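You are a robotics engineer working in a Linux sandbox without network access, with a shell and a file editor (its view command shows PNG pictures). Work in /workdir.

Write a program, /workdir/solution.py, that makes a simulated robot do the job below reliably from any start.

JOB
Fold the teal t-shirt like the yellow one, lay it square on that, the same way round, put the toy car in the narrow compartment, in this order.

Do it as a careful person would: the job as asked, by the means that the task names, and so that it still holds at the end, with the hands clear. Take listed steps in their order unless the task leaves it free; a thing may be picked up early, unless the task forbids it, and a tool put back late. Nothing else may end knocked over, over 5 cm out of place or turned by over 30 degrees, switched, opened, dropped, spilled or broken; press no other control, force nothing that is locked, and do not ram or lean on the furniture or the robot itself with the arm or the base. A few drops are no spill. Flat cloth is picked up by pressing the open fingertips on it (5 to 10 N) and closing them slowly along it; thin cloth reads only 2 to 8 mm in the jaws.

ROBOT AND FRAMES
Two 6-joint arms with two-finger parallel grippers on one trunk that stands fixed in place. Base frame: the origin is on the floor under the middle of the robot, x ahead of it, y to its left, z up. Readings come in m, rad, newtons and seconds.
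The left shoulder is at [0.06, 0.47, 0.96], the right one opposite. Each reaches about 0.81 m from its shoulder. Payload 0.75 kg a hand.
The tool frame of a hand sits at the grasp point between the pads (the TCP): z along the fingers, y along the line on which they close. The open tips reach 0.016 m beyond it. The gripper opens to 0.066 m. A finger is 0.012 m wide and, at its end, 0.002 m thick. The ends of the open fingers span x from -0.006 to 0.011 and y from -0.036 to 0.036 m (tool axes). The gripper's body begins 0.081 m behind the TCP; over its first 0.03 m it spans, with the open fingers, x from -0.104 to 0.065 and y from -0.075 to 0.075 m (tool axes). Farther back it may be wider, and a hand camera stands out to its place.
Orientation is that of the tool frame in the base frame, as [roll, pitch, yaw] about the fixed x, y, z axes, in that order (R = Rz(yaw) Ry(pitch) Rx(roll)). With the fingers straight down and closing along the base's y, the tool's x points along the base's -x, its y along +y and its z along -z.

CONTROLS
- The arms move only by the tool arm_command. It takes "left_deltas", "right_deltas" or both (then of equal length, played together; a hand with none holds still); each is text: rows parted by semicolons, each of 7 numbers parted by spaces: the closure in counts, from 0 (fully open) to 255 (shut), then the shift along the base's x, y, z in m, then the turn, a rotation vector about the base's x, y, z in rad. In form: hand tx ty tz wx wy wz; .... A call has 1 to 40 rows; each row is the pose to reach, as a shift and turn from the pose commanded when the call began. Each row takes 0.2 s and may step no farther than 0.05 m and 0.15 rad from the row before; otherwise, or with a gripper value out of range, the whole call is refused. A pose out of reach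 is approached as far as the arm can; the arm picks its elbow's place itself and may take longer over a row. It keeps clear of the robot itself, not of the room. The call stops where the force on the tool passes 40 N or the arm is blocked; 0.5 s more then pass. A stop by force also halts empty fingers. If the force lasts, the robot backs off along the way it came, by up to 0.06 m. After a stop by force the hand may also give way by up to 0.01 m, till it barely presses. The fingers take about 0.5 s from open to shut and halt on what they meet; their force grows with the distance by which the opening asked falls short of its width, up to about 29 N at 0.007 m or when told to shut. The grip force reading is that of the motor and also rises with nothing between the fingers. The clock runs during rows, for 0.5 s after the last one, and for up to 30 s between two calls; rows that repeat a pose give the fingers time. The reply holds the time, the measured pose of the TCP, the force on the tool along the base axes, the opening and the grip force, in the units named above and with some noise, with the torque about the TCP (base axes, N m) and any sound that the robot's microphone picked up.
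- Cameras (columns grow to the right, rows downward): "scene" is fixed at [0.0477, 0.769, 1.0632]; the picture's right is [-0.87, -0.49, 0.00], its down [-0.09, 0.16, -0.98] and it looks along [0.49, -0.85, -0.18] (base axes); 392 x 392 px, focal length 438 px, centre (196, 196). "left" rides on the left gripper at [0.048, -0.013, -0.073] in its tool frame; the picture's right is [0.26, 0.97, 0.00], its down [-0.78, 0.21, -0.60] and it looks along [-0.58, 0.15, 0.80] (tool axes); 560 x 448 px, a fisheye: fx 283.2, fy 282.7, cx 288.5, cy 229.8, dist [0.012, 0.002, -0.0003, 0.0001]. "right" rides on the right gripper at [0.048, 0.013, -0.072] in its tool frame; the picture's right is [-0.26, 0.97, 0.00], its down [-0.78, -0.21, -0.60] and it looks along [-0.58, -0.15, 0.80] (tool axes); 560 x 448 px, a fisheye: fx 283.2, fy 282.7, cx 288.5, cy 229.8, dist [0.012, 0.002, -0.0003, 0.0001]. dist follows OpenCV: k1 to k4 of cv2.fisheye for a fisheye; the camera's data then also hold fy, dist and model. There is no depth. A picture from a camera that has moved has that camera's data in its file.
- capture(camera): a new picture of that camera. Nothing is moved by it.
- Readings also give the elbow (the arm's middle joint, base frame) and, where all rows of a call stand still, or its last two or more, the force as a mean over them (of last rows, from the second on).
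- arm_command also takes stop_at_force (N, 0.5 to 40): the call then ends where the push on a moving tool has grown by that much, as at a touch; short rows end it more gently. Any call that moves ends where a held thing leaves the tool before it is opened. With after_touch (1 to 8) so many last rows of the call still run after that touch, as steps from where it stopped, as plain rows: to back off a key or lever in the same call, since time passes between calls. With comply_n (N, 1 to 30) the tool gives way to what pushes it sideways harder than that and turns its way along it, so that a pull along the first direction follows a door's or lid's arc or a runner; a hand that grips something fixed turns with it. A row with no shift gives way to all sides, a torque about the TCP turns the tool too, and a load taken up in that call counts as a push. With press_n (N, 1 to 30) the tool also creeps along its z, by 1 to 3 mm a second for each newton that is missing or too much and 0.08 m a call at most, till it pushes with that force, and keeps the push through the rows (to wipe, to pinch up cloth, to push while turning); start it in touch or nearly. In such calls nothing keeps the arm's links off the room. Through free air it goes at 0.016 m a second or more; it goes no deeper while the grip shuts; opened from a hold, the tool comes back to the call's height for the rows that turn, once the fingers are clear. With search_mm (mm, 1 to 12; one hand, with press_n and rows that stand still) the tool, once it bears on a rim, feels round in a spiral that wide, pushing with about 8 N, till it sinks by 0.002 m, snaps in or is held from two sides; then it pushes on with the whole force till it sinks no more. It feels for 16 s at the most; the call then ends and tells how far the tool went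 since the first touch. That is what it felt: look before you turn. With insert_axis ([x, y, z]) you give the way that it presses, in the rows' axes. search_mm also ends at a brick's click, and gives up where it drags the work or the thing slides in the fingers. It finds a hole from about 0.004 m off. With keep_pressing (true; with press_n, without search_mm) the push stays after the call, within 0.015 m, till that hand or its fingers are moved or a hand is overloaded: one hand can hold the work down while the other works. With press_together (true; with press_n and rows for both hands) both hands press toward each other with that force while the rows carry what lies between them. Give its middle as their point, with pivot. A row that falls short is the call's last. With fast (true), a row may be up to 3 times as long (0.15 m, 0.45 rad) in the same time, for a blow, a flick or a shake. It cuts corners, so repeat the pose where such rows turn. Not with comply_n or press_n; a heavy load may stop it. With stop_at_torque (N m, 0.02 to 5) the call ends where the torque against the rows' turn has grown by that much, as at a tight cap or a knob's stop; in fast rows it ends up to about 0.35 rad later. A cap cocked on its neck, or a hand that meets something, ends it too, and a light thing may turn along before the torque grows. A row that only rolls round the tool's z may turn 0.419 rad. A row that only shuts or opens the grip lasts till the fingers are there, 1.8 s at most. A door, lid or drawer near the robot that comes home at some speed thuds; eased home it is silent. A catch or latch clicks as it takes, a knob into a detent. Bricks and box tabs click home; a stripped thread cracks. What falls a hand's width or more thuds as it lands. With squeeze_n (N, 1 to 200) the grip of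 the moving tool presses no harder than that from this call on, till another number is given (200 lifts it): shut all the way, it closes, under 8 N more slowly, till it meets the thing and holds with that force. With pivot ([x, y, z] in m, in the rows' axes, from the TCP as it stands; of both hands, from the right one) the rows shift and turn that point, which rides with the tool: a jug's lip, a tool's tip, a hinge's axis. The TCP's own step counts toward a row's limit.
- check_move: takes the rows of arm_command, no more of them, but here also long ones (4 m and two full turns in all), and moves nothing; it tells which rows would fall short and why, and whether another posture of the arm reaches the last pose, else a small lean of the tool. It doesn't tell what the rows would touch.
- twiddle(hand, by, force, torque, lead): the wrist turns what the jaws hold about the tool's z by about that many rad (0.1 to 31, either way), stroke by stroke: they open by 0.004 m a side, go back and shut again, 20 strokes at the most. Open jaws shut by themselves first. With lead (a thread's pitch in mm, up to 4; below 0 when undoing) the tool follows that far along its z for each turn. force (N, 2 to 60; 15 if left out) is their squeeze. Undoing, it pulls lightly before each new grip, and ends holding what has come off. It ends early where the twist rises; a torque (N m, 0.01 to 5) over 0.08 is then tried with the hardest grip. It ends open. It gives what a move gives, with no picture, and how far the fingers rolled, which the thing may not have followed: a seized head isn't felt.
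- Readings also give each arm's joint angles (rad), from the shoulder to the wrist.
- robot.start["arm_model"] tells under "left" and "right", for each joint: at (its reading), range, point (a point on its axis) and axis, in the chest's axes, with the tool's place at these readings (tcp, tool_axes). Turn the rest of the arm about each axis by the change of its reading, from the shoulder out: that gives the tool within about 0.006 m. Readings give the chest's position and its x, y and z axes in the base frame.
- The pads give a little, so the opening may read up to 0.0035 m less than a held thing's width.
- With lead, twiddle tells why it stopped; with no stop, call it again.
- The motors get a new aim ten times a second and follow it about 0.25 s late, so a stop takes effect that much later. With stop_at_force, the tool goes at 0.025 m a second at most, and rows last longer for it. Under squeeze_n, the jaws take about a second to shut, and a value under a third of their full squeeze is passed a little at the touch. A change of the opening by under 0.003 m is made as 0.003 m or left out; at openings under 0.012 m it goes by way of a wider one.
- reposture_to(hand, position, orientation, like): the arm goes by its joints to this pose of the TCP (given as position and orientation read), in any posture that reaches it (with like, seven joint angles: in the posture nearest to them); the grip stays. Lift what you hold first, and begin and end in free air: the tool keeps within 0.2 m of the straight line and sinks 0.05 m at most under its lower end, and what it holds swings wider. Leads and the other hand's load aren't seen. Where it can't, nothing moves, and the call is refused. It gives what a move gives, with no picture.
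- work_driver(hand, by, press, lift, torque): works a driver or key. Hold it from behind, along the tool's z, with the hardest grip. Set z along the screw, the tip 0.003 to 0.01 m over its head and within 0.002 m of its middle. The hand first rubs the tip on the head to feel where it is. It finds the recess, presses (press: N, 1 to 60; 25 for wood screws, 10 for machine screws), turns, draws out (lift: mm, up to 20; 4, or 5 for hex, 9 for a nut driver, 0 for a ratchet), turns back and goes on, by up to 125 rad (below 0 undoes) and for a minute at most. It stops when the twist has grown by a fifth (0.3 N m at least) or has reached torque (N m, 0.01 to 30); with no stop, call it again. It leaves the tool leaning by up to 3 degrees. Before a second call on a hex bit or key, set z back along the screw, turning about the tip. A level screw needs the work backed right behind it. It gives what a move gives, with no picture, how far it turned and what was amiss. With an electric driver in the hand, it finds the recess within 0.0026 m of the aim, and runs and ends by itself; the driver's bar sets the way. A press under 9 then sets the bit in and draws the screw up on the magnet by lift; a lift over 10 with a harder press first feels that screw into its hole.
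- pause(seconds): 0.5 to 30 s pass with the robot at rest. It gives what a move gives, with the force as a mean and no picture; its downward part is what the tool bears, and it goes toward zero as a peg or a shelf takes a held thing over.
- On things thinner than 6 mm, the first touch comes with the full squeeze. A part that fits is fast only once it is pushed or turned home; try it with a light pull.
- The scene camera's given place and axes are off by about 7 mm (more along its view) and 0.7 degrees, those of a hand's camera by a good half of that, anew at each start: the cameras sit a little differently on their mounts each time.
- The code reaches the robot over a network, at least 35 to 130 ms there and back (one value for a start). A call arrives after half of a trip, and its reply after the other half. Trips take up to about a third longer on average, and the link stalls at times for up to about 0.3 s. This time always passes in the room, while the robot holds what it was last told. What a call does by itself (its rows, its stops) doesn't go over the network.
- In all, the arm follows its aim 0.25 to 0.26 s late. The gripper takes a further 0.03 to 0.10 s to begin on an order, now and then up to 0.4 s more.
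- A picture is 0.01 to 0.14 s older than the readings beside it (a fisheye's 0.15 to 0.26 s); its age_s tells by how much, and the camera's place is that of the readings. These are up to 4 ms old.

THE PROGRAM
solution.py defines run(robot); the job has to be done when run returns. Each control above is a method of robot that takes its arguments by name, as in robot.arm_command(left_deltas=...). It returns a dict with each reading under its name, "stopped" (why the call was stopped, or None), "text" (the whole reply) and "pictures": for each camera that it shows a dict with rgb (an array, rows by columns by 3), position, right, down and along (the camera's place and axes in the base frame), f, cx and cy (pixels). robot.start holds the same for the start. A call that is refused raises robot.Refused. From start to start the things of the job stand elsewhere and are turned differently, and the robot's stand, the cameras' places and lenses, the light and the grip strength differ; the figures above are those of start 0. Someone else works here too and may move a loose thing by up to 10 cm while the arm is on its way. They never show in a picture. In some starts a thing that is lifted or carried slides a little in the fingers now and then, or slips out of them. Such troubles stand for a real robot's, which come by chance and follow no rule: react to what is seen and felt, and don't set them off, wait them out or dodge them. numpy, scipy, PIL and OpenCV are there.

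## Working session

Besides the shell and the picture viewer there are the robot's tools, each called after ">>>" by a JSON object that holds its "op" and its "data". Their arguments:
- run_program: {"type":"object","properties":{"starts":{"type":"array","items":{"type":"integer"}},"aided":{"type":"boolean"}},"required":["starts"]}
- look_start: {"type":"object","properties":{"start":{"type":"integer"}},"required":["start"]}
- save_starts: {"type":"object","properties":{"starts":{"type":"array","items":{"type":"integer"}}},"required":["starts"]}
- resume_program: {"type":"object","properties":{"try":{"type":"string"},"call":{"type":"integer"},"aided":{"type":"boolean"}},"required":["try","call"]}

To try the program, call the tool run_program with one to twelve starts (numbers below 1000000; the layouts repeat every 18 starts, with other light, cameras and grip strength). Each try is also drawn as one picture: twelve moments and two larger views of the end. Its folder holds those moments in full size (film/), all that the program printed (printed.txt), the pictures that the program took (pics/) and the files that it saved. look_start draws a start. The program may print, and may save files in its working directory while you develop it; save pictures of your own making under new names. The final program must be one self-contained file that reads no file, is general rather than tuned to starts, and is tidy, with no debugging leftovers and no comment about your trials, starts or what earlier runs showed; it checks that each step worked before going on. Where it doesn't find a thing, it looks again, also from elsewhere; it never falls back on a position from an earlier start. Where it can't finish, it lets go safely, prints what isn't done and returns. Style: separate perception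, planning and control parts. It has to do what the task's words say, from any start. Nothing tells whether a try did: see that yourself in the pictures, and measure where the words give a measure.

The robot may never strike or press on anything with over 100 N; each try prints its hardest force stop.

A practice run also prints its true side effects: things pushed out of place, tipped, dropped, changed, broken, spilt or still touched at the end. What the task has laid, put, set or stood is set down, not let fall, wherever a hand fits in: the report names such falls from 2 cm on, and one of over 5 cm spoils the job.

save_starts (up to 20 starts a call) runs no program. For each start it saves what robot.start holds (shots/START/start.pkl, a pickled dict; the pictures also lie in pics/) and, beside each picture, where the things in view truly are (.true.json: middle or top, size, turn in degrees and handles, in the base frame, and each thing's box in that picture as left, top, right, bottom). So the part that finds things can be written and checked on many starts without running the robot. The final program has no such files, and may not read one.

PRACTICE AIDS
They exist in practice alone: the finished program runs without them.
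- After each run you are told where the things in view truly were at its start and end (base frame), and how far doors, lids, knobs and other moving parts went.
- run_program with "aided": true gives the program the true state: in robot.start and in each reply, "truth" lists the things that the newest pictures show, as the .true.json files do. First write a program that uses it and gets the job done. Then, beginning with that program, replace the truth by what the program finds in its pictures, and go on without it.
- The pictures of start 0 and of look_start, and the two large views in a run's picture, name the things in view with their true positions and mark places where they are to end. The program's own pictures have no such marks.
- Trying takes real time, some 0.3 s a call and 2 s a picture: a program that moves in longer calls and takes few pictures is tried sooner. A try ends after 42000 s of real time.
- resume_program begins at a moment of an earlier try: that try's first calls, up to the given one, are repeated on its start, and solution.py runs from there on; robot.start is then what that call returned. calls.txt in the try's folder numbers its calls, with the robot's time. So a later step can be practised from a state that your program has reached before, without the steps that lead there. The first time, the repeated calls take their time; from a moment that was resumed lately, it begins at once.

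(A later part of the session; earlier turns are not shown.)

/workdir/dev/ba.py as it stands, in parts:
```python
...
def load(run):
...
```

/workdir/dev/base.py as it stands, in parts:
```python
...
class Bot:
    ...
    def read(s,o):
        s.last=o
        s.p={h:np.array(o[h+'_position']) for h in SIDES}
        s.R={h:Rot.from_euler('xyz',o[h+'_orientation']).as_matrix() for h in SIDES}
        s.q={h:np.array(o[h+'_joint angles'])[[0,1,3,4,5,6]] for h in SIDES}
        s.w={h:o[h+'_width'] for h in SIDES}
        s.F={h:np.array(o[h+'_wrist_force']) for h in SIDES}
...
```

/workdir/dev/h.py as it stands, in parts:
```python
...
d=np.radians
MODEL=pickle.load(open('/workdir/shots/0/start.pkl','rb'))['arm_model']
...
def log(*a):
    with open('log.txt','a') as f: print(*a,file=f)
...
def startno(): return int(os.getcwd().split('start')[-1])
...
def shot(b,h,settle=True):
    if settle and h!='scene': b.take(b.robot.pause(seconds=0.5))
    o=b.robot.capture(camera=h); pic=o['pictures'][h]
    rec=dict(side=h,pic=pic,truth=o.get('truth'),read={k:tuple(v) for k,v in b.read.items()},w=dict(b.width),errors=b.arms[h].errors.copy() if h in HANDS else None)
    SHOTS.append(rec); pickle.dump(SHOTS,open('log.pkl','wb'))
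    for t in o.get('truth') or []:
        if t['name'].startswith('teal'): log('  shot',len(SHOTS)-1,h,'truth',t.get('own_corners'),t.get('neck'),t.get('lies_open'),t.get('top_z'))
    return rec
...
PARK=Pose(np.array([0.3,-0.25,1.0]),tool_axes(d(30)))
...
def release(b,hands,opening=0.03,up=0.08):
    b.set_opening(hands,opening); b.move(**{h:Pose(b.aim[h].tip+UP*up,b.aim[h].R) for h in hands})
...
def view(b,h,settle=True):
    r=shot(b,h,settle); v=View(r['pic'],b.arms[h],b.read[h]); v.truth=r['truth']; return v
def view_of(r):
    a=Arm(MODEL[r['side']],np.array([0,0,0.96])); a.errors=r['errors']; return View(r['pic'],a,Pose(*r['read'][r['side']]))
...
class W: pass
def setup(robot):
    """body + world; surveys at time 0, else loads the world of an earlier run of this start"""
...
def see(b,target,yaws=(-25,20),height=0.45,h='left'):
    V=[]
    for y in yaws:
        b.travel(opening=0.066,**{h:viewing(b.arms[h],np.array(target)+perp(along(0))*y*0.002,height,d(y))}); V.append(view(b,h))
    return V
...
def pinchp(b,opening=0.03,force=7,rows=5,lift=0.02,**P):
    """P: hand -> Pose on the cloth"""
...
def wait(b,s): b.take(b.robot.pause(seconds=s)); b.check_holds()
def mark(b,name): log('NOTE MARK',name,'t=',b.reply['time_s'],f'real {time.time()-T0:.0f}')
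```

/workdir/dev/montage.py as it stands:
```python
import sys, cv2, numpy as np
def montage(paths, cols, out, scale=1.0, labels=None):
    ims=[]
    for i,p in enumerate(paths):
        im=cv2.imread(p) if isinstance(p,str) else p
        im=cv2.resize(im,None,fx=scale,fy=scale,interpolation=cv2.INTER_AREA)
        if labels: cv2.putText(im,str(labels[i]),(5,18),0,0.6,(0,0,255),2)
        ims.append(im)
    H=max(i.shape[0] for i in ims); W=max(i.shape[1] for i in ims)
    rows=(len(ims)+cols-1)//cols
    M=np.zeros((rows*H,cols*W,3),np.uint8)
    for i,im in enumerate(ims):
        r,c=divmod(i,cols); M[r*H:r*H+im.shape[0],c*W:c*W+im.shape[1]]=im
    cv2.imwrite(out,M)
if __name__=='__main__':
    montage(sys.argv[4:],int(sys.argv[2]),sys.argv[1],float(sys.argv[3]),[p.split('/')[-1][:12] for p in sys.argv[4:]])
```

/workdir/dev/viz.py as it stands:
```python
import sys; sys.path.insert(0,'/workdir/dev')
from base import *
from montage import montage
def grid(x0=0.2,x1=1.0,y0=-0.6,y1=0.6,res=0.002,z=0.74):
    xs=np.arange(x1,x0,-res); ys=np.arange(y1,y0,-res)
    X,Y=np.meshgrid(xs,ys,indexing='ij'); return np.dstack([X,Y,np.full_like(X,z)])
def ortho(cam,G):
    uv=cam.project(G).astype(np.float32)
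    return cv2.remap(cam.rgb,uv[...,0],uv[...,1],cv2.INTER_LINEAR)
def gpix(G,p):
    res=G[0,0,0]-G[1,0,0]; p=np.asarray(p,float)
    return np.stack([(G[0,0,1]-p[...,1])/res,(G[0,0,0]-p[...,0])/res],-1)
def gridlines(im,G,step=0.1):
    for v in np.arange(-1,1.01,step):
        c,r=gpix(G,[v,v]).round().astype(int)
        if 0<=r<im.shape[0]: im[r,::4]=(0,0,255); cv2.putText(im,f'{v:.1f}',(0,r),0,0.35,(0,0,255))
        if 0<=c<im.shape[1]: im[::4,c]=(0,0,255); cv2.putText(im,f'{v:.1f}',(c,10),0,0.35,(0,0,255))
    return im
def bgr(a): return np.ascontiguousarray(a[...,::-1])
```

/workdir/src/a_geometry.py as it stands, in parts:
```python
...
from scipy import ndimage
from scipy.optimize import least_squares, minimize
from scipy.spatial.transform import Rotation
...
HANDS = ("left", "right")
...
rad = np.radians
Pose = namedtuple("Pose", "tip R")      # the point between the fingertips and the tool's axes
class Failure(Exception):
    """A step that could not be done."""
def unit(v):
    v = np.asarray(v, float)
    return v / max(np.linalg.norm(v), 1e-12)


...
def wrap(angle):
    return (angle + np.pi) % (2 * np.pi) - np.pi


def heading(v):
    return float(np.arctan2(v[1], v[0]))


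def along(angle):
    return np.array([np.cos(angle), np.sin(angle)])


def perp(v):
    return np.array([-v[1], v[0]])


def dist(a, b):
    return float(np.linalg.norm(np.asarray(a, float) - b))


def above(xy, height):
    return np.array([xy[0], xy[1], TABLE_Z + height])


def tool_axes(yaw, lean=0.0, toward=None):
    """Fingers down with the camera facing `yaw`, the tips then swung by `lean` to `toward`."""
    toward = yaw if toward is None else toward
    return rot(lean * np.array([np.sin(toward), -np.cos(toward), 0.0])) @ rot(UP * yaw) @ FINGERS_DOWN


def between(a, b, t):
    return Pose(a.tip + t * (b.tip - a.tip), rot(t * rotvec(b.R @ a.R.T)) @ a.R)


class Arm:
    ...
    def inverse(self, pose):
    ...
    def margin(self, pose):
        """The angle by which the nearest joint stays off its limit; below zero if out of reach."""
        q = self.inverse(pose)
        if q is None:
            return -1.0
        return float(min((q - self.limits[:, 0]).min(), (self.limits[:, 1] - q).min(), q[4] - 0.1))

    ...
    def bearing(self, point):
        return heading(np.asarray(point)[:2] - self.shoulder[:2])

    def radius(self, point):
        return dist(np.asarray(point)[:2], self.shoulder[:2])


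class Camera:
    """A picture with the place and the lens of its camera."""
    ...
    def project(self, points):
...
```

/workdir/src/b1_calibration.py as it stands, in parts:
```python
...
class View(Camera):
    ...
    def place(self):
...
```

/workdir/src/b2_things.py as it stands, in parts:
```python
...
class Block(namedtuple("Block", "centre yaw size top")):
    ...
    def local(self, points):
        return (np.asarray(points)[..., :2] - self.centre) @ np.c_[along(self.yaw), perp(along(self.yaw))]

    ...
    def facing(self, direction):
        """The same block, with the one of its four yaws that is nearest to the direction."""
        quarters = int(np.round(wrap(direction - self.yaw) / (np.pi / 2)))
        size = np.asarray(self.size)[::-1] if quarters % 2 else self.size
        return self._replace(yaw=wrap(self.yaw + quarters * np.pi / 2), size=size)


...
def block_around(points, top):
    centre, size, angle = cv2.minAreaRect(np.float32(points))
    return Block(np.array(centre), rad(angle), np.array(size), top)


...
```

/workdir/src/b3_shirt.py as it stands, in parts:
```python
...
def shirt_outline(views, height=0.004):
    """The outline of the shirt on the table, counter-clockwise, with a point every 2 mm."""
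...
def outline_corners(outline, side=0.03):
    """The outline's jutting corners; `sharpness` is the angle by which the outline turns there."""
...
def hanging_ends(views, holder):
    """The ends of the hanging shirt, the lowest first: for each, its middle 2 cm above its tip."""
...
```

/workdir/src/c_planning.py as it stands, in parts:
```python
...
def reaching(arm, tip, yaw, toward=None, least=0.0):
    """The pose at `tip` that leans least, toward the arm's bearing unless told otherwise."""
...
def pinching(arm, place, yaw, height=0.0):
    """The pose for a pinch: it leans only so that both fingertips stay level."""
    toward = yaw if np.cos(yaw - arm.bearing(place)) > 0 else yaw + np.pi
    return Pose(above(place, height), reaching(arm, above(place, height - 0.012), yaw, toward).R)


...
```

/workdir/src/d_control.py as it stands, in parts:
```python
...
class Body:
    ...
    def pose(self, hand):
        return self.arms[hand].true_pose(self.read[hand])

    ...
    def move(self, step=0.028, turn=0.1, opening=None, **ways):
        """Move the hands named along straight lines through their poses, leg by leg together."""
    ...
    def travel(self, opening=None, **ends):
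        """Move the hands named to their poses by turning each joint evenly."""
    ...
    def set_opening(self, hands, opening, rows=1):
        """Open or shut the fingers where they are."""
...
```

View /workdir/dev/t.png

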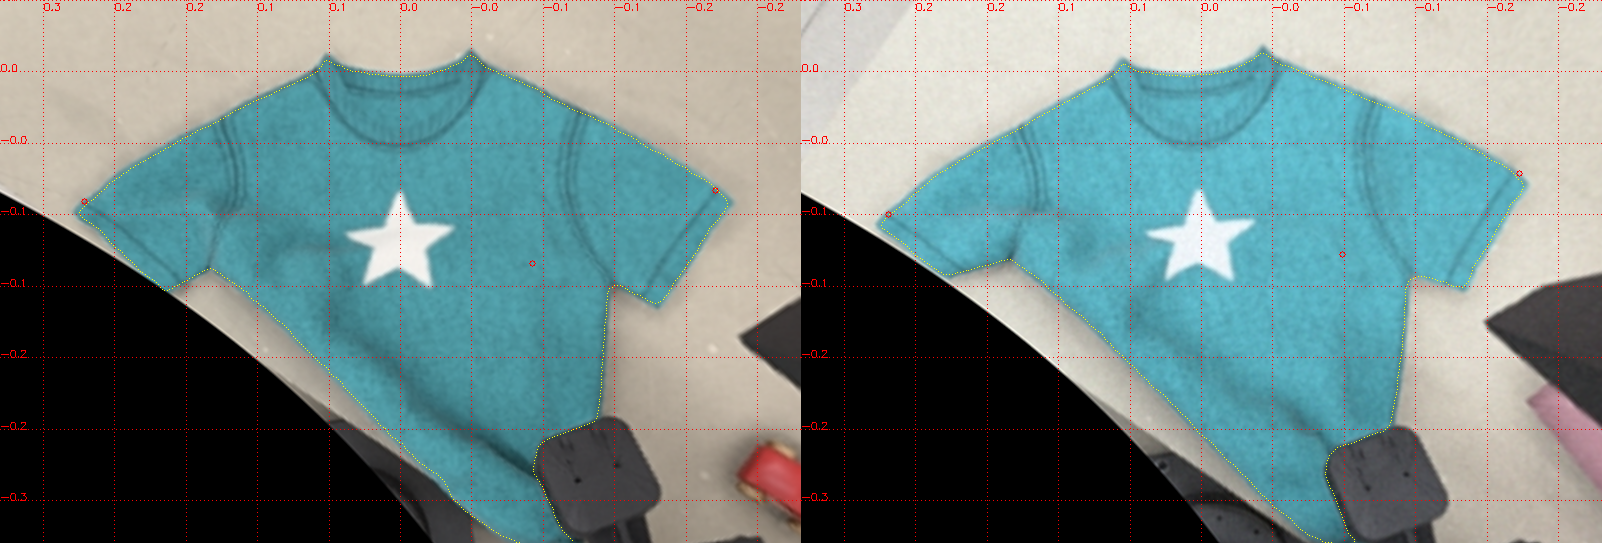

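```bash
cd /workdir/dev; cat > t_y.py <<'E'
from steps import *
from viz import *
ims=[]
for s in (2,5,16,1):
    p=pickle.load(open(f'/workdir/shots/{s}/start.pkl','rb'))['pictures']['scene']; c=Camera(p); im=bgr(cv2.resize(c.rgb,None,fx=2,fy=2))
    for x,z,col in ((0.13,0.89,(0,0,255)),(0.13,0.84,(0,255,0)),(-0.1,0.89,(255,0,0))):
        P=np.array([(x,y,z) for y in np.linspace(-0.55,0.55,23)]); u=c.project(P)*2
        for q in u: cv2.circle(im,tuple(np.clip(q,-5000,5000).astype(int)),2,col,-1)
    ims.append(im)
montage(ims,4,'t.png',0.5)
E
python3 t_y.py
```

```text
(no output)
```

View /workdir/dev/t.png

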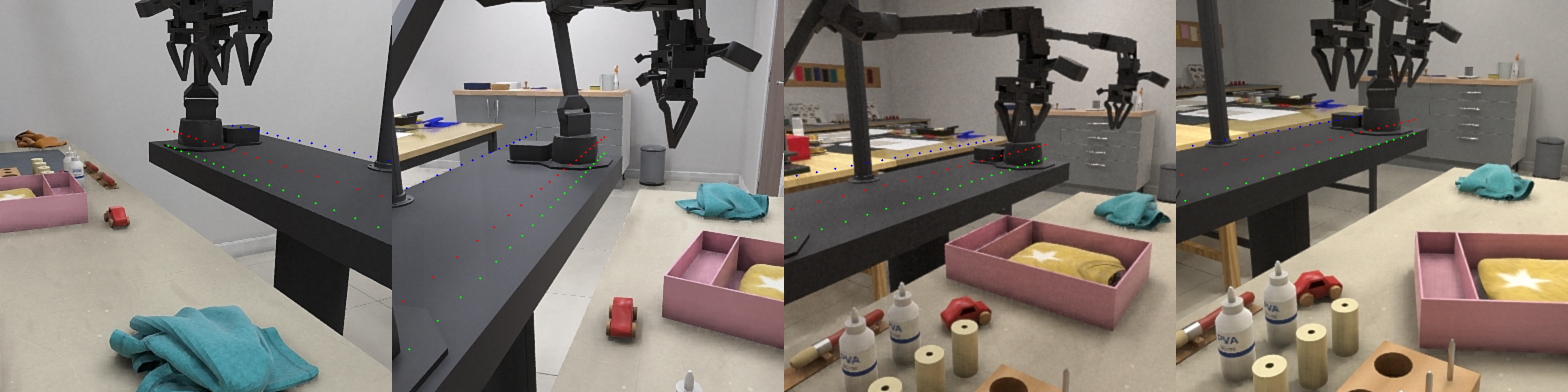

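```bash
cd /workdir; cat > dev/steps.py <<'E'
from h import *
def hang_xy(w): return np.array([w.x0+0.14,min(w.y0+0.17,0.18)])
def side_view(b,w,a,zc=0.93):
    xy=hang_xy(w); y=b.arms['right'].bearing(xy)+d(a)
    return Pose(np.append(xy+[0,-0.03]-along(y)*0.18,zc+0.04),tool_axes(y,d(65)))
def first_pinch(b,w):
    L=b.arms['left']
    V=see(b,(w.x0+0.17,w.table.left-0.15)); o=shirt_outline(V)
    cs=[c for c in outline_corners(o) if c.sharpness>d(60)]; c=min(cs,key=lambda c:L.radius(c.place))
    log('NOTE corner',c)
    p=c.place+0.012*c.inward; yaw=heading(c.inward)
    yaw=min((yaw,wrap(yaw+np.pi)),key=lambda y:abs(wrap(y-L.bearing(p))))
    b.travel(opening=0.066,right=side_view(b,w,45))
    return pinchp(b,lift=0,left=pinching(L,p,yaw))
def hang(b,w,zc=0.93):
    L,R=b.arms['left'],b.arms['right']; xy=hang_xy(w)
    top=reaching(L,np.append(xy,zc+0.41),L.bearing(xy),least=d(60))
    mid=reaching(L,np.append((b.aim['left'].tip[:2]+xy)/2,1.1),L.bearing(xy),least=d(30))
    b.move(step=0.04,left=[Pose(b.aim['left'].tip+UP*0.04,b.aim['left'].R),mid,top]); wait(b,1.0); V=[view(b,'right',False)]
    A,B=side_view(b,w,45),side_view(b,w,-40); M=side_view(b,w,0); M=Pose(M.tip,tool_axes(R.bearing(xy),d(42)))
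    qs=[R.inverse(p) for p in (b.aim['right'],B)]; log('NOTE q',np.degrees(qs).round())
    b.move(step=0.04,turn=0.13,right=[M,B]); V.append(view(b,'right'))
    top=b.pose('left').tip; E=hanging_ends(V,top); e=max(E,key=lambda e:dist(e,top))-UP*0.004; log('NOTE ends',np.round(E,3).tolist(),'holder',top)
    G=tool_axes(R.bearing(xy)-d(35),d(78))
    b.move(step=0.03,opening=0.055,right=[Pose(e-0.06*G[:,2],G),Pose(e-0.02*G[:,2],G),Pose(e+0.008*G[:,2],G)])
    b.set_opening(['right'],SHUT,2); view(b,'right',False)
    span=dist(b.pose('left').tip,e); b.holding['right']=b.width['right']>EMPTY_WIDTH
    log('PINCH air',b.width['right'],'span',span); return span
def both(b,legs,yaws,step=0.028):
    P={h:[reaching(b.arms[h],above(l[k][:2],l[k][2]),(l[k][3] if len(l[k])>3 else yaws[k])) for l in legs] for k,h in enumerate(HANDS)}
    log('NOTE margins',{h:[round(b.arms[h].margin(p),2) for p in P[h]] for h in P}); b.move(step=step,**P)
def diagonal_lay(b,w,span,drop=0.285):
    g=span-0.02; x0,y0=w.x0,w.y0+0.05*(w.y0<0); xe=np.clip(x0+0.015,0.27,0.35); yaws=(d(-45),d(60))
    leg=lambda x,h:((x,y0+g,h),(x,y0,h))
    both(b,[((x0+0.17,y0+0.33,0.5),(x0+0.17,y0+0.03,0.26)),leg(xe+0.23,drop+0.05),leg(xe+0.275,drop+0.02),leg(xe+0.195,drop-0.07),leg(xe+0.035,0.06),leg(xe,0.02)],yaws)
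def side_hold(b,w,tilt=0):
    L=b.arms['left']; V=see(b,(w.x0+0.15,w.y0+0.2),(-25,)); o=shirt_outline(V); H=b.pose('right').tip[:2]
    cs=[c for c in outline_corners(o) if c.sharpness>d(55)]; c=max(cs,key=lambda c:c.place[0]-0.3*c.place[1]); p=c.place+0.012*c.inward
    log('NOTE B',c,dist(p,H)); yaw=wrap(heading(c.inward)+np.pi)
    if not pinchp(b,lift=0,left=pinching(L,p,yaw)): return
    w.yawB=yaw+np.pi/2+d(20)-heading(p-H); return True
def curtain_fold(b,w,tilt=0):
    xf=max(w.x0+0.005,0.265); y0=w.y0+0.012; y1=y0+0.258; xa=xf+0.083+0.231; yaws=(w.yawB,d(65)); w.xf=xf
    l,r=b.pose('left').tip,b.pose('right').tip; yl=heading(-b.aim['left'].R[:,0])
    leg=lambda x,h,dx=0.0:((x,y1,h+0.095),(x-dx,y0,h))
    both(b,[((l[0]-0.02,l[1]+0.02,0.06,yl),(r[0]+0.01,r[1],0.05)),((xf+0.25,y1-0.04,0.33,(yl+yaws[0])/2),(xf+0.12,y0,0.24)),leg(xa-0.03,0.39,0.05),leg(xa+0.03,0.38,0.05)],yaws,0.035)
    shot(b,'scene')
    both(b,[leg(xa-0.05,0.305,0.02),leg(xa-0.13,0.225),((xf-0.01,y1,0.16),(xf+0.01,y0,0.07)),((xf-0.075,y1,0.14),(xf-0.03,y0,0.04))],yaws)
    mark(b,'taut')
    both(b,[((xf+0.02,y1,0.11),(xf+0.005,y0,0.035)),((xf+0.095,y1,0.05),(xf+0.03,y0,0.025)),((xf+0.132,y1,0.018),(xf+0.04,y0,0.014))],yaws,0.022)
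    release(b,list(HANDS),0.025)
def rigid(S,P):
    S=np.array(S,float); P=np.array(P,float); a=S-S.mean(0); c=P-P.mean(0)
    th=np.arctan2((a[:,0]*c[:,1]-a[:,1]*c[:,0]).sum(),(a*c).sum()); R=np.array([along(th),perp(along(th))]); o=P.mean(0)-S.mean(0)@R
    log('NOTE rigid',np.degrees(th),o,(S@R+o-P).round(3).tolist()); return th,(lambda s:np.array(s,float)@R+o),(lambda p:(np.array(p,float)-o)@R.T)
def second_fold(b,w):
    L,R=b.arms['left'],b.arms['right']; b.travel(right=PARK)
    V=see(b,(w.xf+0.13,w.y0+0.18)); t=[x for x in V[-1].truth if x['name'].startswith('teal')][0]; c=np.array(t['own_corners'])[:,:2]
    th,T,I=rigid([(0.130,0.005),(0.222,0.279),(0,0.365)],[c[0],c[3],t['neck'][:2]])
    o=I(shirt_outline(V)); edge=[o[abs(o[:,1]-k)<0.004,0].min() for k in (0.03,0.1,0.2,0.3)]; log('NOTE edge',np.round(edge,3))
    pr=c[0]+0.004*along(th+d(135)); pl=c[3]+0.004*along(th+d(200)); sr,sl=I(pr),I(pl); f=0.083
    if not pinchp(b,lift=0,opening=0.025,left=pinching(L,pl,th-d(55)),right=pinching(R,pr,th+d(60))): return
    def leg(k,hl,hr): return (tuple(T((f+(sl[0]-f)*k,sl[1])))+(hl,),tuple(T((f+(sr[0]-f)*k,sr[1])))+(hr,))
    both(b,[leg(0.95,0.03,0.015),leg(0.6,0.075,0.03),leg(0,0.09,0.036),leg(-0.6,0.06,0.028),leg(-0.97,0.022,0.015)],(th-d(55),th+d(60)),0.022)
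    release(b,list(HANDS),0.025); b.travel(right=PARK); w.T=T; w.th=th
def half_fold(b,w):
    L=b.arms['left']; V=see(b,(w.x0+0.1,w.y0+0.18)); t=[x for x in V[-1].truth if x['name'].startswith('teal')][0]; n=np.array(t['neck'][:2])
    o=shirt_outline(V); k=block_around(o,0).facing(np.pi/2); log('NOTE strip',k); u=along(k.yaw); hem=k.centre-u*k.size[0]/2; u=unit(n-hem)
    p=n-0.012*u; yaw=heading(u)-np.pi/2
    if not pinchp(b,lift=0,opening=0.022,left=pinching(L,p,yaw)): return
    e=hem+0.012*u; way=[(0.01,0.025),(0.15,0.06),(0.5,0.075),(0.85,0.06),(1,0.025)]
    b.move(step=0.022,left=[reaching(L,above(p+(e-p)*k,h),yaw) for k,h in way])
    release(b,['left'],0.022); see(b,(w.x0+0.1,w.y0+0.1),height=0.35)
E
cat > solution.py <<'E'
import sys; sys.path.insert(0,'/workdir/dev')
from steps import *
def run(robot):
    b,w=setup(robot); mark(b,'setup')
    if not first_pinch(b,w): return
    mark(b,'pinched')
    span=hang(b,w); mark(b,'regrasped')
    diagonal_lay(b,w,span); release(b,['left']); mark(b,'laid')
    if not side_hold(b,w): return
    mark(b,'sidehold'); curtain_fold(b,w); mark(b,'fold1')
    second_fold(b,w); mark(b,'fold2')
    half_fold(b,w); mark(b,'fold3')
E
cat > dev/dry.py <<'E'
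"""kinematic dry run stub"""
E
cd dev; python3 - <<'E'
from steps import *
R=Arm(MODEL['right'],np.array([0,0,.96]))
class B: arms={'right':R}
for x0,y0 in ((0.235,-0.05),(0.235,0.09),(0.335,-0.05),(0.385,-0.05)):
    w=W(); w.x0=x0; w.y0=y0; xy=hang_xy(w)
    A,Bb=side_view(B,w,45),side_view(B,w,-40); M=side_view(B,w,0); M=Pose(M.tip,tool_axes(R.bearing(xy),d(42)))
    print([round(R.margin(between(p,q,t)),2) for p,q in ((A,M),(M,Bb)) for t in (0,.25,.5,.75,1)],np.degrees([R.inverse(p)[3:] for p in (A,M,Bb)]).round().tolist(),Bb.tip)
E
```

```text
[0.71, 0.89, 0.61, 0.35, 0.29, 0.29, 0.26, 0.48, 0.75, 0.85] [[70.0, 72.0, -111.0], [5.0, 22.0, -6.0], [-76.0, 63.0, 114.0]] [0.208  0.0229 0.97  ]
[0.57, 0.78, 0.59, 0.36, 0.33, 0.33, 0.29, 0.47, 0.72, 0.71] [[69.0, 71.0, -104.0], [3.0, 24.0, -4.0], [-74.0, 62.0, 107.0]] [0.2107 0.0764 0.97  ]
[0.56, 0.77, 0.6, 0.37, 0.33, 0.33, 0.28, 0.46, 0.71, 0.72] [[69.0, 72.0, -103.0], [4.0, 25.0, -6.0], [-75.0, 61.0, 107.0]] [0.301  0.0438 0.97  ]
[0.45, 0.68, 0.61, 0.39, 0.37, 0.37, 0.31, 0.46, 0.7, 0.63] [[68.0, 72.0, -98.0], [4.0, 27.0, -5.0], [-73.0, 61.0, 103.0]] [0.3488 0.0533 0.97  ]
```

>>> {"op": "run_program", "data": {"starts": [0,3], "aided": true}}

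```text
start 0: the program ran to its end; ended at 117 s after 69 calls; force stops 1, the hardest at 40 N; side effects: gift tee is still touched; picture: runs/024_start0/film.png
truly, at the start (base frame, m): teal t-shirt middle [0.573, 0.34, 0.762], its own corners (two of the hem, then the upper outer ends) [[0.488, 0.322, 0.742], [0.578, 0.256, 0.741], [0.635, 0.278, 0.741], [0.464, 0.392, 0.741]], the middle of its top edge [0.634, 0.346, 0.742], 26% lying open; toy car middle [0.475, -0.253, 0.759], turned 115.0 degrees
truly, at the end (base frame, m): teal t-shirt middle [0.44, 0.041, 0.752], its own corners (two of the hem, then the upper outer ends) [[0.53, -0.075, 0.741], [0.41, -0.087, 0.75], [0.52, 0.073, 0.752], [0.566, 0.205, 0.752]], the middle of its top edge [0.487, -0.006, 0.754], 40% lying open; toy car middle [0.475, -0.253, 0.759], turned 115.0 degrees; pink gift box middle [0.721, -0.301, 0.774], turned -82.0 degrees; folded yellow t-shirt middle [0.754, -0.296, 0.774], turned -82.0 degrees; spare roller sleeve middle [0.563, -0.495, 0.77], turned 90.0 degrees; small glue bottle middle [0.485, -0.52, 0.793], turned -90.0 degrees

start 3: the program ran to its end; ended at 112 s after 59 calls; force stops 0; side effects: gift tee is still touched; picture: runs/024_start3/film.png
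truly, at the start (base frame, m): teal t-shirt middle [0.517, 0.339, 0.762], its own corners (two of the hem, then the upper outer ends) [[0.431, 0.33, 0.742], [0.514, 0.255, 0.741], [0.572, 0.271, 0.741], [0.414, 0.402, 0.741]], the middle of its top edge [0.578, 0.339, 0.742], 25% lying open; toy car middle [0.376, -0.192, 0.759], turned 142.0 degrees; narrow compartment top [0.493, -0.311, 0.77], turned -75.0 degrees; pink gift box middle [0.611, -0.28, 0.774], turned -75.0 degrees; folded yellow t-shirt middle [0.643, -0.271, 0.774], turned -75.0 degrees; folded white t-shirt middle [0.643, -0.268, 0.754], turned -75.0 degrees
truly, at the end (base frame, m): teal t-shirt middle [0.352, 0.123, 0.747], its own corners (two of the hem, then the upper outer ends) [[0.43, -0.077, 0.744], [0.318, -0.057, 0.767], [0.402, 0.229, 0.757], [0.526, 0.192, 0.741]], the middle of its top edge [0.316, 0.292, 0.742], 65% lying open; toy car middle [0.376, -0.192, 0.759], turned 142.0 degrees; narrow compartment top [0.493, -0.311, 0.77], turned -75.0 degrees; pink gift box middle [0.611, -0.28, 0.774], turned -75.0 degrees; folded white t-shirt middle [0.643, -0.268, 0.754], turned -75.0 degrees; folded yellow t-shirt middle [0.643, -0.271, 0.774], turned -75.0 degrees; spare roller sleeve middle [0.463, -0.495, 0.77], turned 90.0 degrees; small glue bottle middle [0.385, -0.52, 0.793], turned -90.0 degrees; pink lid middle [0.765, 0.29, 0.765], turned 2.0 degrees
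```

```bash
cd /workdir; for s in 0 3; do echo == $s; grep -E "PINCH|LOW|stopped|SHORT|NOTE" runs/024_start$s/log.txt | cut -c1-230; done; python3 dev/mv.py 024 r4,5,6,7,8,9,-2,-1 4 0.8
```

```text
== 0
NOTE world Table(near=np.float64(0.3345271889222652), far=np.float64(1.0124297361570127), left=np.float64(0.47150615609707247)) -0.05
NOTE MARK setup t= 2.3 real 3
NOTE corner Corner(place=array([0.4552, 0.3866]), inward=array([ 0.8916, -0.4528]), sharpness=np.float64(1.4007830110577038))
PINCH left [0.4659 0.3812 0.74  ] at [0.4673 0.3767 0.7409] 0.0029 29.4
NOTE MARK pinched t= 19.6 real 85
NOTE q [[  22.   38.   71.   69.   72. -103.]
NOTE ends [[0.483, 0.057, 0.94], [0.482, 0.124, 0.944]] holder [0.4756 0.1198 1.3357]
PINCH air 0.0025 span 0.40490781037756224
NOTE MARK regrasped t= 33.7 real 281
NOTE margins {'left': [0.27, 0.27, 0.25, 0.72, 0.65, 0.46], 'right': [0.23, 0.2, 0.21, 0.27, 0.27, 0.29]}
NOTE MARK laid t= 44.1 real 403
NOTE B Corner(place=array([0.6275, 0.0511]), inward=array([-0.7131,  0.7011]), sharpness=np.float64(1.3700085310082395)) 0.27880129147742183
PINCH left [0.6189 0.0595 0.74  ] at [0.617  0.0558 0.7449] 0.0027 29.3
NOTE MARK sidehold t= 55.6 real 538
NOTE margins {'left': [0.16, 0.17, 0.22, 0.21], 'right': [0.33, 0.22, 0.19, 0.28]}
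NOTE margins {'left': [0.24, 0.16, 1.01, 0.9], 'right': [0.28, 0.24, 0.49, 0.51]}
NOTE MARK taut t= 67.0 real 660
NOTE margins {'left': [0.88, 0.67, 0.52], 'right': [0.44, 0.38, 0.34]}
NOTE MARK fold1 t= 72.5 real 717
NOTE rigid 3.6208812621811086 [ 0.3776 -0.079 ] [[-0.002, 0.004], [0.003, -0.001], [-0.0, -0.004]]
NOTE edge [-0.052 -0.06  -0.051 -0.043]
PINCH left [0.5753 0.2124 0.74  ] at [0.5728 0.2123 0.7389] 0.003 5.3
PINCH right [ 0.506  -0.0674  0.74  ] at [ 0.5046 -0.0645  0.7437] 0.0 23.0
NOTE MARK fold2 t= 89.1 real 774
NOTE strip Block(centre=array([0.4478, 0.1183]), yaw=np.float64(1.5783462059130944), size=array([0.3769, 0.2608]), top=0)
PINCH left [0.3619 0.2784 0.74  ] at [0.3634 0.2744 0.7423] 0.003 7.2
  t=107.3 (920s) left tip=[ 0.4473 -0.03    0.7848] e=[ 1.  28.5 19.8] eR=[5.9 4.3 1.4] w=0.0025 gf=6.0 F=[6.8, -1.5, 5.4]  SHORT  arm can: row 19 (row 19: the arm would meet the other arm; short by 0.009 m and 0.035 rad)
  t=109.2 (936s) left tip=[ 0.4495 -0.0263  0.7814] e=[  3.2  32.2 -63.6] eR=[6.2 4.5 2.2] w=0.0215 gf=0.2 F=[13.5, -7.8, 2.6]  SHORT he arm can: row 1 (row 1: the arm would meet the other arm; short by 0.023 m and 0.017 rad)
  t=110.6 (947s) left tip=[0.4278 0.0177 0.7953] e=[  21.2   13.1 -179.1] eR=[ 5.2  1.8 17.3] w=0.0657 gf=0.1 F=[-8.5, 9.6, -0.1] stopped in row 5 (left hand): the force on the tool passed its limit at 40 N (the readings 
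NOTE MARK fold3 t= 116.5 real 992
== 3
NOTE world Table(near=np.float64(0.2363076669325732), far=np.float64(0.8985910902658659), left=np.float64(0.46965536316923484)) -0.05
NOTE MARK setup t= 2.4 real 3
NOTE corner Corner(place=array([0.4046, 0.3954]), inward=array([ 0.8553, -0.5181]), sharpness=np.float64(1.412140445078033))
PINCH left [0.4148 0.3891 0.74  ] at [0.4168 0.387  0.7417] 0.0042 7.0
NOTE MARK pinched t= 20.3 real 82
NOTE q [[  25.   30.   86.   70.   72. -111.]
NOTE ends [[0.397, 0.054, 0.926], [0.395, 0.107, 0.93]] holder [0.3765 0.1195 1.3378]
PINCH air 0.0021 span 0.4215671672974661
NOTE MARK regrasped t= 35.0 real 288
NOTE margins {'left': [0.21, 0.41, 0.4, 0.87, 0.54, 0.32], 'right': [0.29, 0.17, 0.19, 0.25, 0.44, 0.43]}
NOTE MARK laid t= 46.5 real 425
NOTE B Corner(place=array([0.544 , 0.0648]), inward=array([-0.6774,  0.7356]), sharpness=np.float64(1.2998228740668747)) 0.2777110661134269
PINCH left [0.5358 0.0736 0.74  ] at [0.5345 0.0706 0.7441] 0.0039 4.9
NOTE MARK sidehold t= 63.1 real 597
NOTE margins {'left': [0.19, 0.24, 0.28, 0.25], 'right': [0.47, 0.36, 0.21, 0.18]}
NOTE margins {'left': [0.25, 0.42, 0.97, 0.85], 'right': [0.23, 0.16, 0.61, 0.6]}
NOTE MARK taut t= 74.4 real 709
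NOTE margins {'left': [0.81, 0.71, 0.67], 'right': [0.56, 0.5, 0.47]}
NOTE MARK fold1 t= 81.0 real 780
NOTE rigid -1.1246806458111291 [ 0.3024 -0.079 ] [[0.003, 0.008], [-0.001, -0.008], [-0.001, -0.0]]
NOTE edge [-0.051 -0.06  -0.045 -0.054]
PINCH left [0.5272 0.2027 0.74  ] at [0.5255 0.1999 0.7418] 0.0 25.5
PINCH right [ 0.4272 -0.0821  0.74  ] at [ 0.4287 -0.0822  0.7438] 0.0024 9.3
NOTE MARK fold2 t= 97.8 real 828
NOTE strip Block(centre=array([0.3879, 0.1083]), yaw=np.float64(1.5455799196973725), size=array([0.3735, 0.2682]), top=0)
PINCH left [0.3201 0.2722 0.74  ] at [0.3202 0.2692 0.7418] 0.0 23.1
NOTE MARK fold3 t= 112.4 real 953
```

View /workdir/dev/t.png

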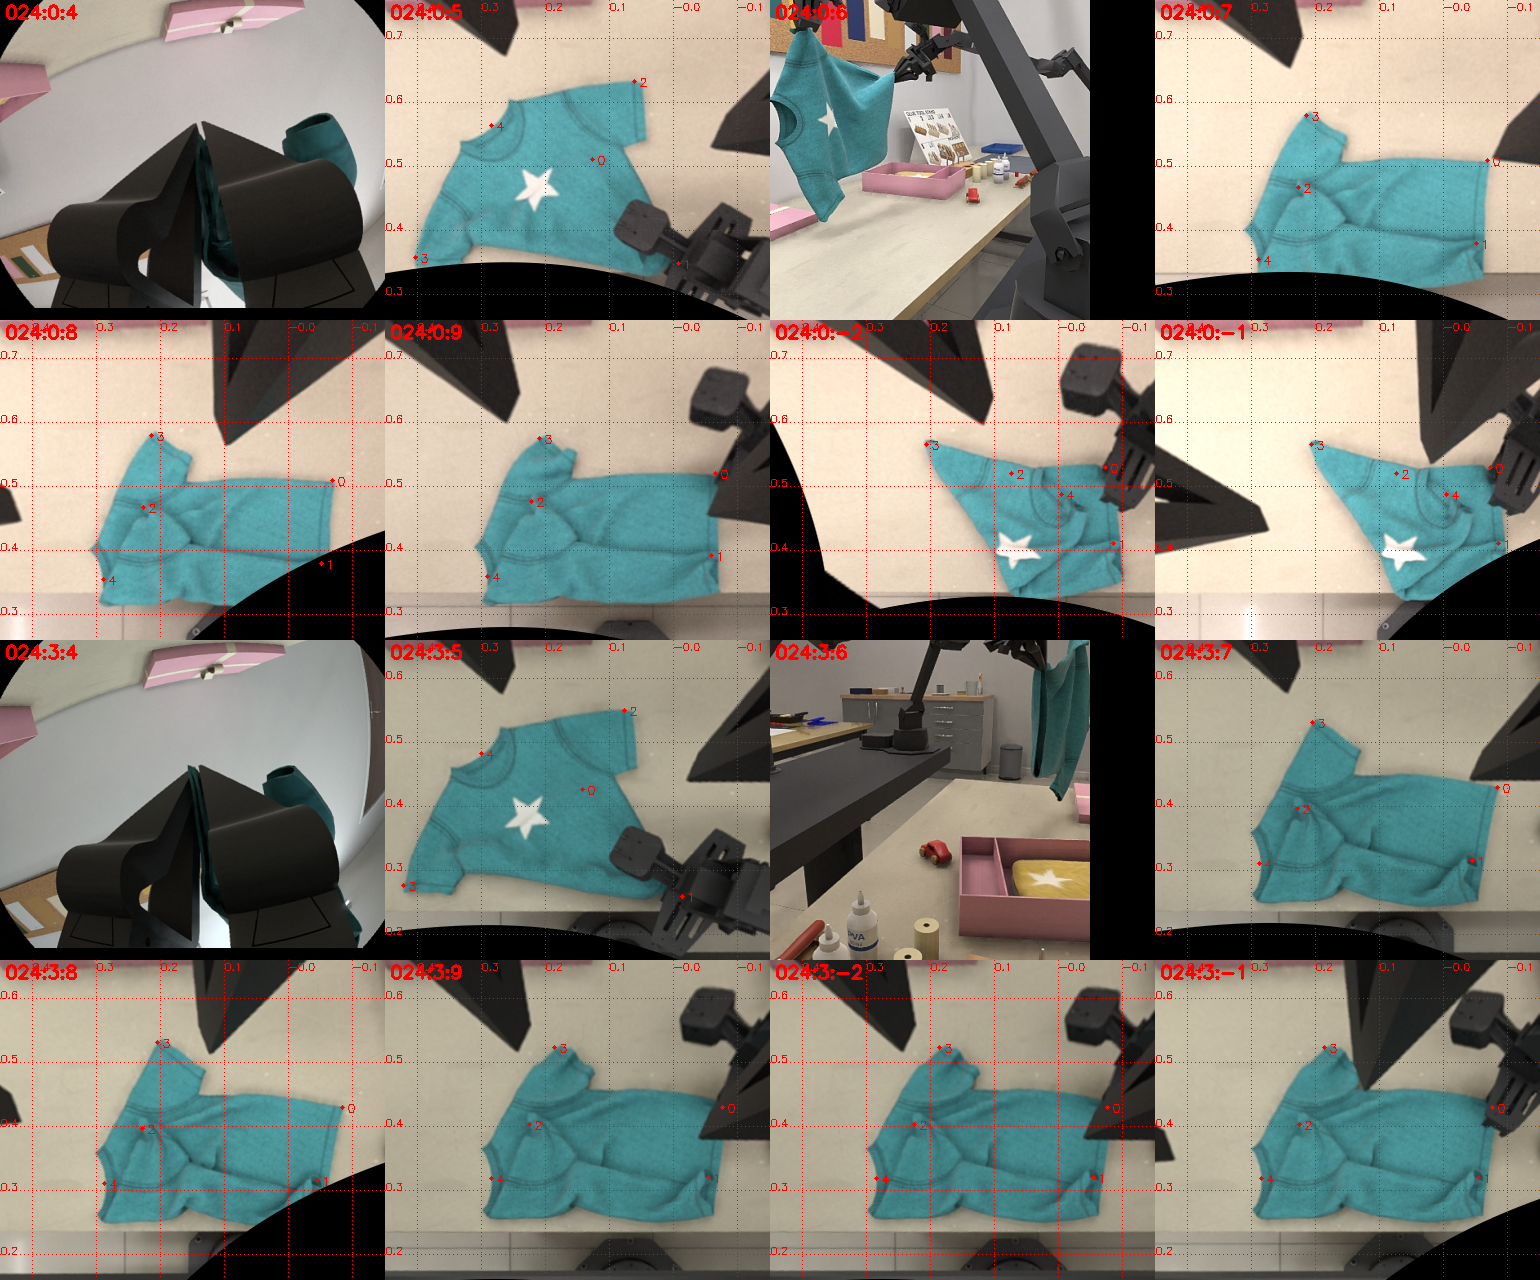

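```bash
cd /workdir; cat >> src/b3_shirt.py <<'E'


# The shirt's pattern: across from its middle line, and up from its hem.
HEM_CORNER, SLEEVE_TIP, NECK, STAR = (np.array(p) for p in ((0.135, 0.0), (0.231, 0.272), (0.0, 0.362), (0.0, 0.245)))
ARMPIT = np.array((0.146, 0.217))
SHOULDER_LINE = [SLEEVE_TIP, (0.128, 0.332), (0.056, 0.368), (0.05, 0.376), (0.025, 0.364), NECK]
SLEEVE = [ARMPIT, (0.182, 0.202)] + SHOULDER_LINE
MIRROR = np.array([-1.0, 1.0])


def stitched(corners):
    """Points every 6 mm along a line through the corners."""
    corners = np.array(corners, float)
    return np.concatenate([np.linspace(a, b, int(dist(a, b) / 0.006) + 1, endpoint=False)
                           for a, b in zip(corners, corners[1:])])


OPEN_SIDE = stitched([(0.0, 0.0), HEM_CORNER] + SLEEVE)
OPEN_TOP = stitched([(0.142, 0.14)] + SLEEVE + [MIRROR * p for p in SHOULDER_LINE[-2:0:-1]])


class Lie(namedtuple("Lie", "origin angle fit")):
    """How the pattern lies on the table, and the share of it that the outline bears out."""

    def axes(self):
        return np.array([along(self.angle), perp(along(self.angle))])

    def table(self, points):
        return self.origin + np.asarray(points) @ self.axes()

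    def pattern(self, places):
        return (np.asarray(places)[..., :2] - self.origin) @ self.axes().T


def fit_pattern(outline, part, tip=SLEEVE_TIP):
    """Where a part of the pattern fits the outline best; `tip` is a corner of that part."""
    tree = cKDTree(outline)

    def gaps(x):
        return tree.query(Lie(x[:2], x[2], 0).table(part))[0]

    tries = [np.append(corner.place - Lie(0.0, angle, 0).table(tip), angle)
             for corner in outline_corners(outline) for angle in rad(np.arange(0, 360, 6))]
    tries.sort(key=lambda x: np.minimum(gaps(x), 0.025).sum())
    fits = [minimize(lambda x: np.log1p((gaps(x) / 0.005) ** 2).sum(), x, method="Nelder-Mead",
                     options={"initial_simplex": x + np.r_[np.zeros((1, 3)), np.diag([0.01, 0.01, 0.06])],
                              "xatol": 3e-4, "fatol": 0.1}) for x in tries[:4]]
    if not fits:
        return Lie(np.zeros(2), 0.0, 0.0)
    x = min(fits, key=lambda fit: fit.fun).x
    return Lie(x[:2], wrap(x[2]), float(np.mean(gaps(x) < 0.012)))


def corner_near(outline, place):
    """The outline's corner at about this place, or None."""
    corners = [c for c in outline_corners(outline, 0.024) if c.sharpness > rad(45) and dist(c.place, place) < 0.035]
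    return min(corners, key=lambda c: dist(c.place, place), default=None)
E
sed -i 's/^from scipy.optimize import least_squares, minimize/&\nfrom scipy.spatial import cKDTree/' src/a_geometry.py
python3 - <<'E'
p='/workdir/src/c_planning.py'; s=open(p).read()
s=s.replace('''    return Pose(above(place, height), reaching(arm, above(place, height - 0.012), yaw, toward).R)
''','''    R = reaching(arm, above(place, height - 0.012), yaw, toward).R
    lower_corner = -0.006 * np.clip(R[2, 0] / 0.15, -1, 1) * R[:, 0]
    return Pose(above(place, height) - lower_corner, R)
''')
open(p,'w').write(s)
p='/workdir/dev/steps.py'; s=open(p).read()
s=s[:s.index('def curtain_fold')]+'''def yaw_of(P): return heading(-perp(P.R[:2,1]))
def curtain_fold(b,w,tilt=0):
    xf=max(w.x0+0.005,0.26); y0=w.y0+0.012; y1=y0+0.258; xa=xf+0.083+0.231; w.xf=xf
    l,r=b.pose('left').tip,b.pose('right').tip; yl=yaw_of(b.aim['left']); yaws=(yl+d(110)-heading(l-r),d(65)); sh=0.025
    leg=lambda x,h,dx=0.0,k=1:((x,y1+sh*k,h+0.095),(x-dx,y0+sh*k,h))
    both(b,[((l[0]-0.02,l[1]+0.02,0.06,yl),(r[0]+0.01,r[1],0.05)),((xf+0.25,y1-0.02,0.33,(yl+yaws[0])/2),(xf+0.12,y0+sh,0.24)),leg(xa-0.02,0.39,0.06),leg(xa+0.04,0.38,0.07)],yaws,0.035)
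    both(b,[leg(xa-0.04,0.305,0.02),leg(xa-0.12,0.225,0,0.7),((xf+0.03,y1,0.18),(xf+0.03,y0,0.085)),((xf-0.027,y1,0.14),(xf-0.015,y0,0.04)),
        ((xf+0.03,y1,0.10),(xf+0.01,y0,0.034)),((xf+0.095,y1,0.05),(xf+0.03,y0,0.025)),((xf+0.132,y1,0.018),(xf+0.04,y0,0.014))],yaws)
    release(b,list(HANDS),0.025)
def pinch_retry(b,plan,tries=3,**kw):
    """plan(k) -> {hand: Pose}"""
    for k in range(tries):
        P={h:p for h,p in plan(k).items() if not b.holding[h]}
        if pinchp(b,lift=0,**P,**kw): return
        release(b,[h for h in P if not b.holding[h]],0.03,0.04)
    raise Failure('pinch')
def second_fold(b,w):
    L,R=b.arms['left'],b.arms['right']; b.travel(right=PARK)
    V=see(b,(w.x0+0.11,w.y0+0.18)); o=shirt_outline(V); lie=fit_pattern(o,OPEN_SIDE); th=lie.angle; log('NOTE lie',lie)
    q=lie.pattern(o); edge=[q[abs(q[:,1]-k)<0.004,0].min() for k in (0.03,0.1,0.2,0.3)]; log('NOTE edge',np.round(edge,3))
    cr,cl=corner_near(o,lie.table(HEM_CORNER)),corner_near(o,lie.table(SLEEVE_TIP)); log('NOTE corners',cr,cl)
    pr=lambda k:cr.place+(0.016+0.005*k)*cr.inward; pl=lambda k:cl.place+(0.012+0.005*k)*cl.inward
    yl=wrap(heading(cl.inward)+np.pi); yr=heading(cr.inward)-np.pi/2
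    pinch_retry(b,lambda k:dict(left=pinching(L,pl(k),yl),right=pinching(R,pr(k),yr)),opening=0.024)
    sr,sl=lie.pattern(b.pose('right').tip),lie.pattern(b.pose('left').tip); f=0.083
    def leg(k,hl,hr): return (tuple(lie.table((f+(sl[0]-f)*k,sl[1])))+(hl,),tuple(lie.table((f+(sr[0]-f)*k,sr[1])))+(hr,))
    both(b,[leg(0.97,0.025,0.014),leg(0.6,0.065,0.026),leg(0,0.08,0.034),leg(-0.6,0.06,0.028),leg(-0.97,0.022,0.015)],(yl,yr),0.022)
    release(b,list(HANDS),0.025); b.travel(right=PARK)
def half_fold(b,w,var=0):
    L=b.arms['left']; V=see(b,(w.x0+0.07,w.y0+0.18))
    o=shirt_outline(V); k=block_around(o,0).facing(np.pi/2); log('NOTE strip',k); u=along(k.yaw); q=k.local(o)
    mid=q[abs(q[:,1])<0.01,0]; hem,n=k.centre+u*mid.min(),k.centre+u*mid.max()
    ins=(0.009,0.017)[var]; yaw=k.yaw-(np.pi,np.pi/2)[var]
    pinch_retry(b,lambda j:dict(left=pinching(L,n-(ins+0.004*j)*u,yaw)),opening=0.024); p=b.pose('left').tip[:2]
    e=hem+ins*u; way=[(0.01,0.025),(0.15,0.06),(0.5,0.075),(0.85,0.06),(1,0.025)]
    b.move(step=0.022,left=[reaching(L,above(p+(e-p)*k,h),yaw) for k,h in way])
    release(b,['left'],0.024); see(b,(w.x0+0.07,w.y0+0.1),height=0.35)
'''
open(p,'w').write(s)
E
cat > solution.py <<'E'
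import sys; sys.path.insert(0,'/workdir/dev')
from steps import *
def run(robot):
    b,w=setup(robot); mark(b,'setup')
    curtain_fold(b,w); mark(b,'fold1')
    second_fold(b,w); mark(b,'fold2')
    half_fold(b,w,int(startno()==3)); mark(b,'fold3')
E
grep -E " (55.6|63.1) s" runs/024_start[03]/calls.txt; cd dev; python3 - <<'E'
from steps import *
for s in (0,3):
    L=pickle.load(open(f'/workdir/runs/024_start{s}/log.pkl','rb')); t=time.time()
    o=shirt_outline([view_of(r) for r in L[7:9]]); lie=fit_pattern(o,OPEN_SIDE); print(lie,time.time()-t,corner_near(o,lie.table(HEM_CORNER)),corner_near(o,lie.table(SLEEVE_TIP)))
    o=shirt_outline([view_of(r) for r in L[5:6]]); print(fit_pattern(o,OPEN_TOP),fit_pattern(o,OPEN_TOP*MIRROR,SLEEVE_TIP*MIRROR))
print(np.degrees(yaw_of(Pose(0,tool_axes(0.5,0.3,1.0)))))
E
```

```text
runs/024_start0/calls.txt:32 55.6 s arm_command
runs/024_start3/calls.txt:32 63.1 s arm_command
Lie(origin=array([ 0.3773, -0.0692]), angle=np.float64(0.07482135728842598), fit=1.0) 0.17555737495422363 Corner(place=array([ 0.5039, -0.0693]), inward=array([-0.6517,  0.7585]), sharpness=np.float64(1.5302523772306618)) Corner(place=array([0.5824, 0.2096]), inward=array([-0.9962, -0.0874]), sharpness=np.float64(1.3981771880528804))
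Lie(origin=array([0.2778, 0.0574]), angle=np.float64(-0.8871200229840142), fit=0.9626168224299065) Lie(origin=array([0.2745, 0.0626]), angle=np.float64(-0.9490870958841491), fit=0.7850467289719626)
Lie(origin=array([ 0.304 , -0.0748]), angle=np.float64(-0.0014844722233537944), fit=0.9765625) 0.15688347816467285 Corner(place=array([ 0.4277, -0.0829]), inward=array([-0.5281,  0.8492]), sharpness=np.float64(1.5398905735025856)) Corner(place=array([0.5334, 0.1978]), inward=array([-0.9748, -0.2231]), sharpness=np.float64(1.458421360887943))
Lie(origin=array([0.1946, 0.0764]), angle=np.float64(-0.903067681984858), fit=1.0) Lie(origin=array([0.1915, 0.0815]), angle=np.float64(-0.9552573247796889), fit=0.8691588785046729)
29.735601734173077
```

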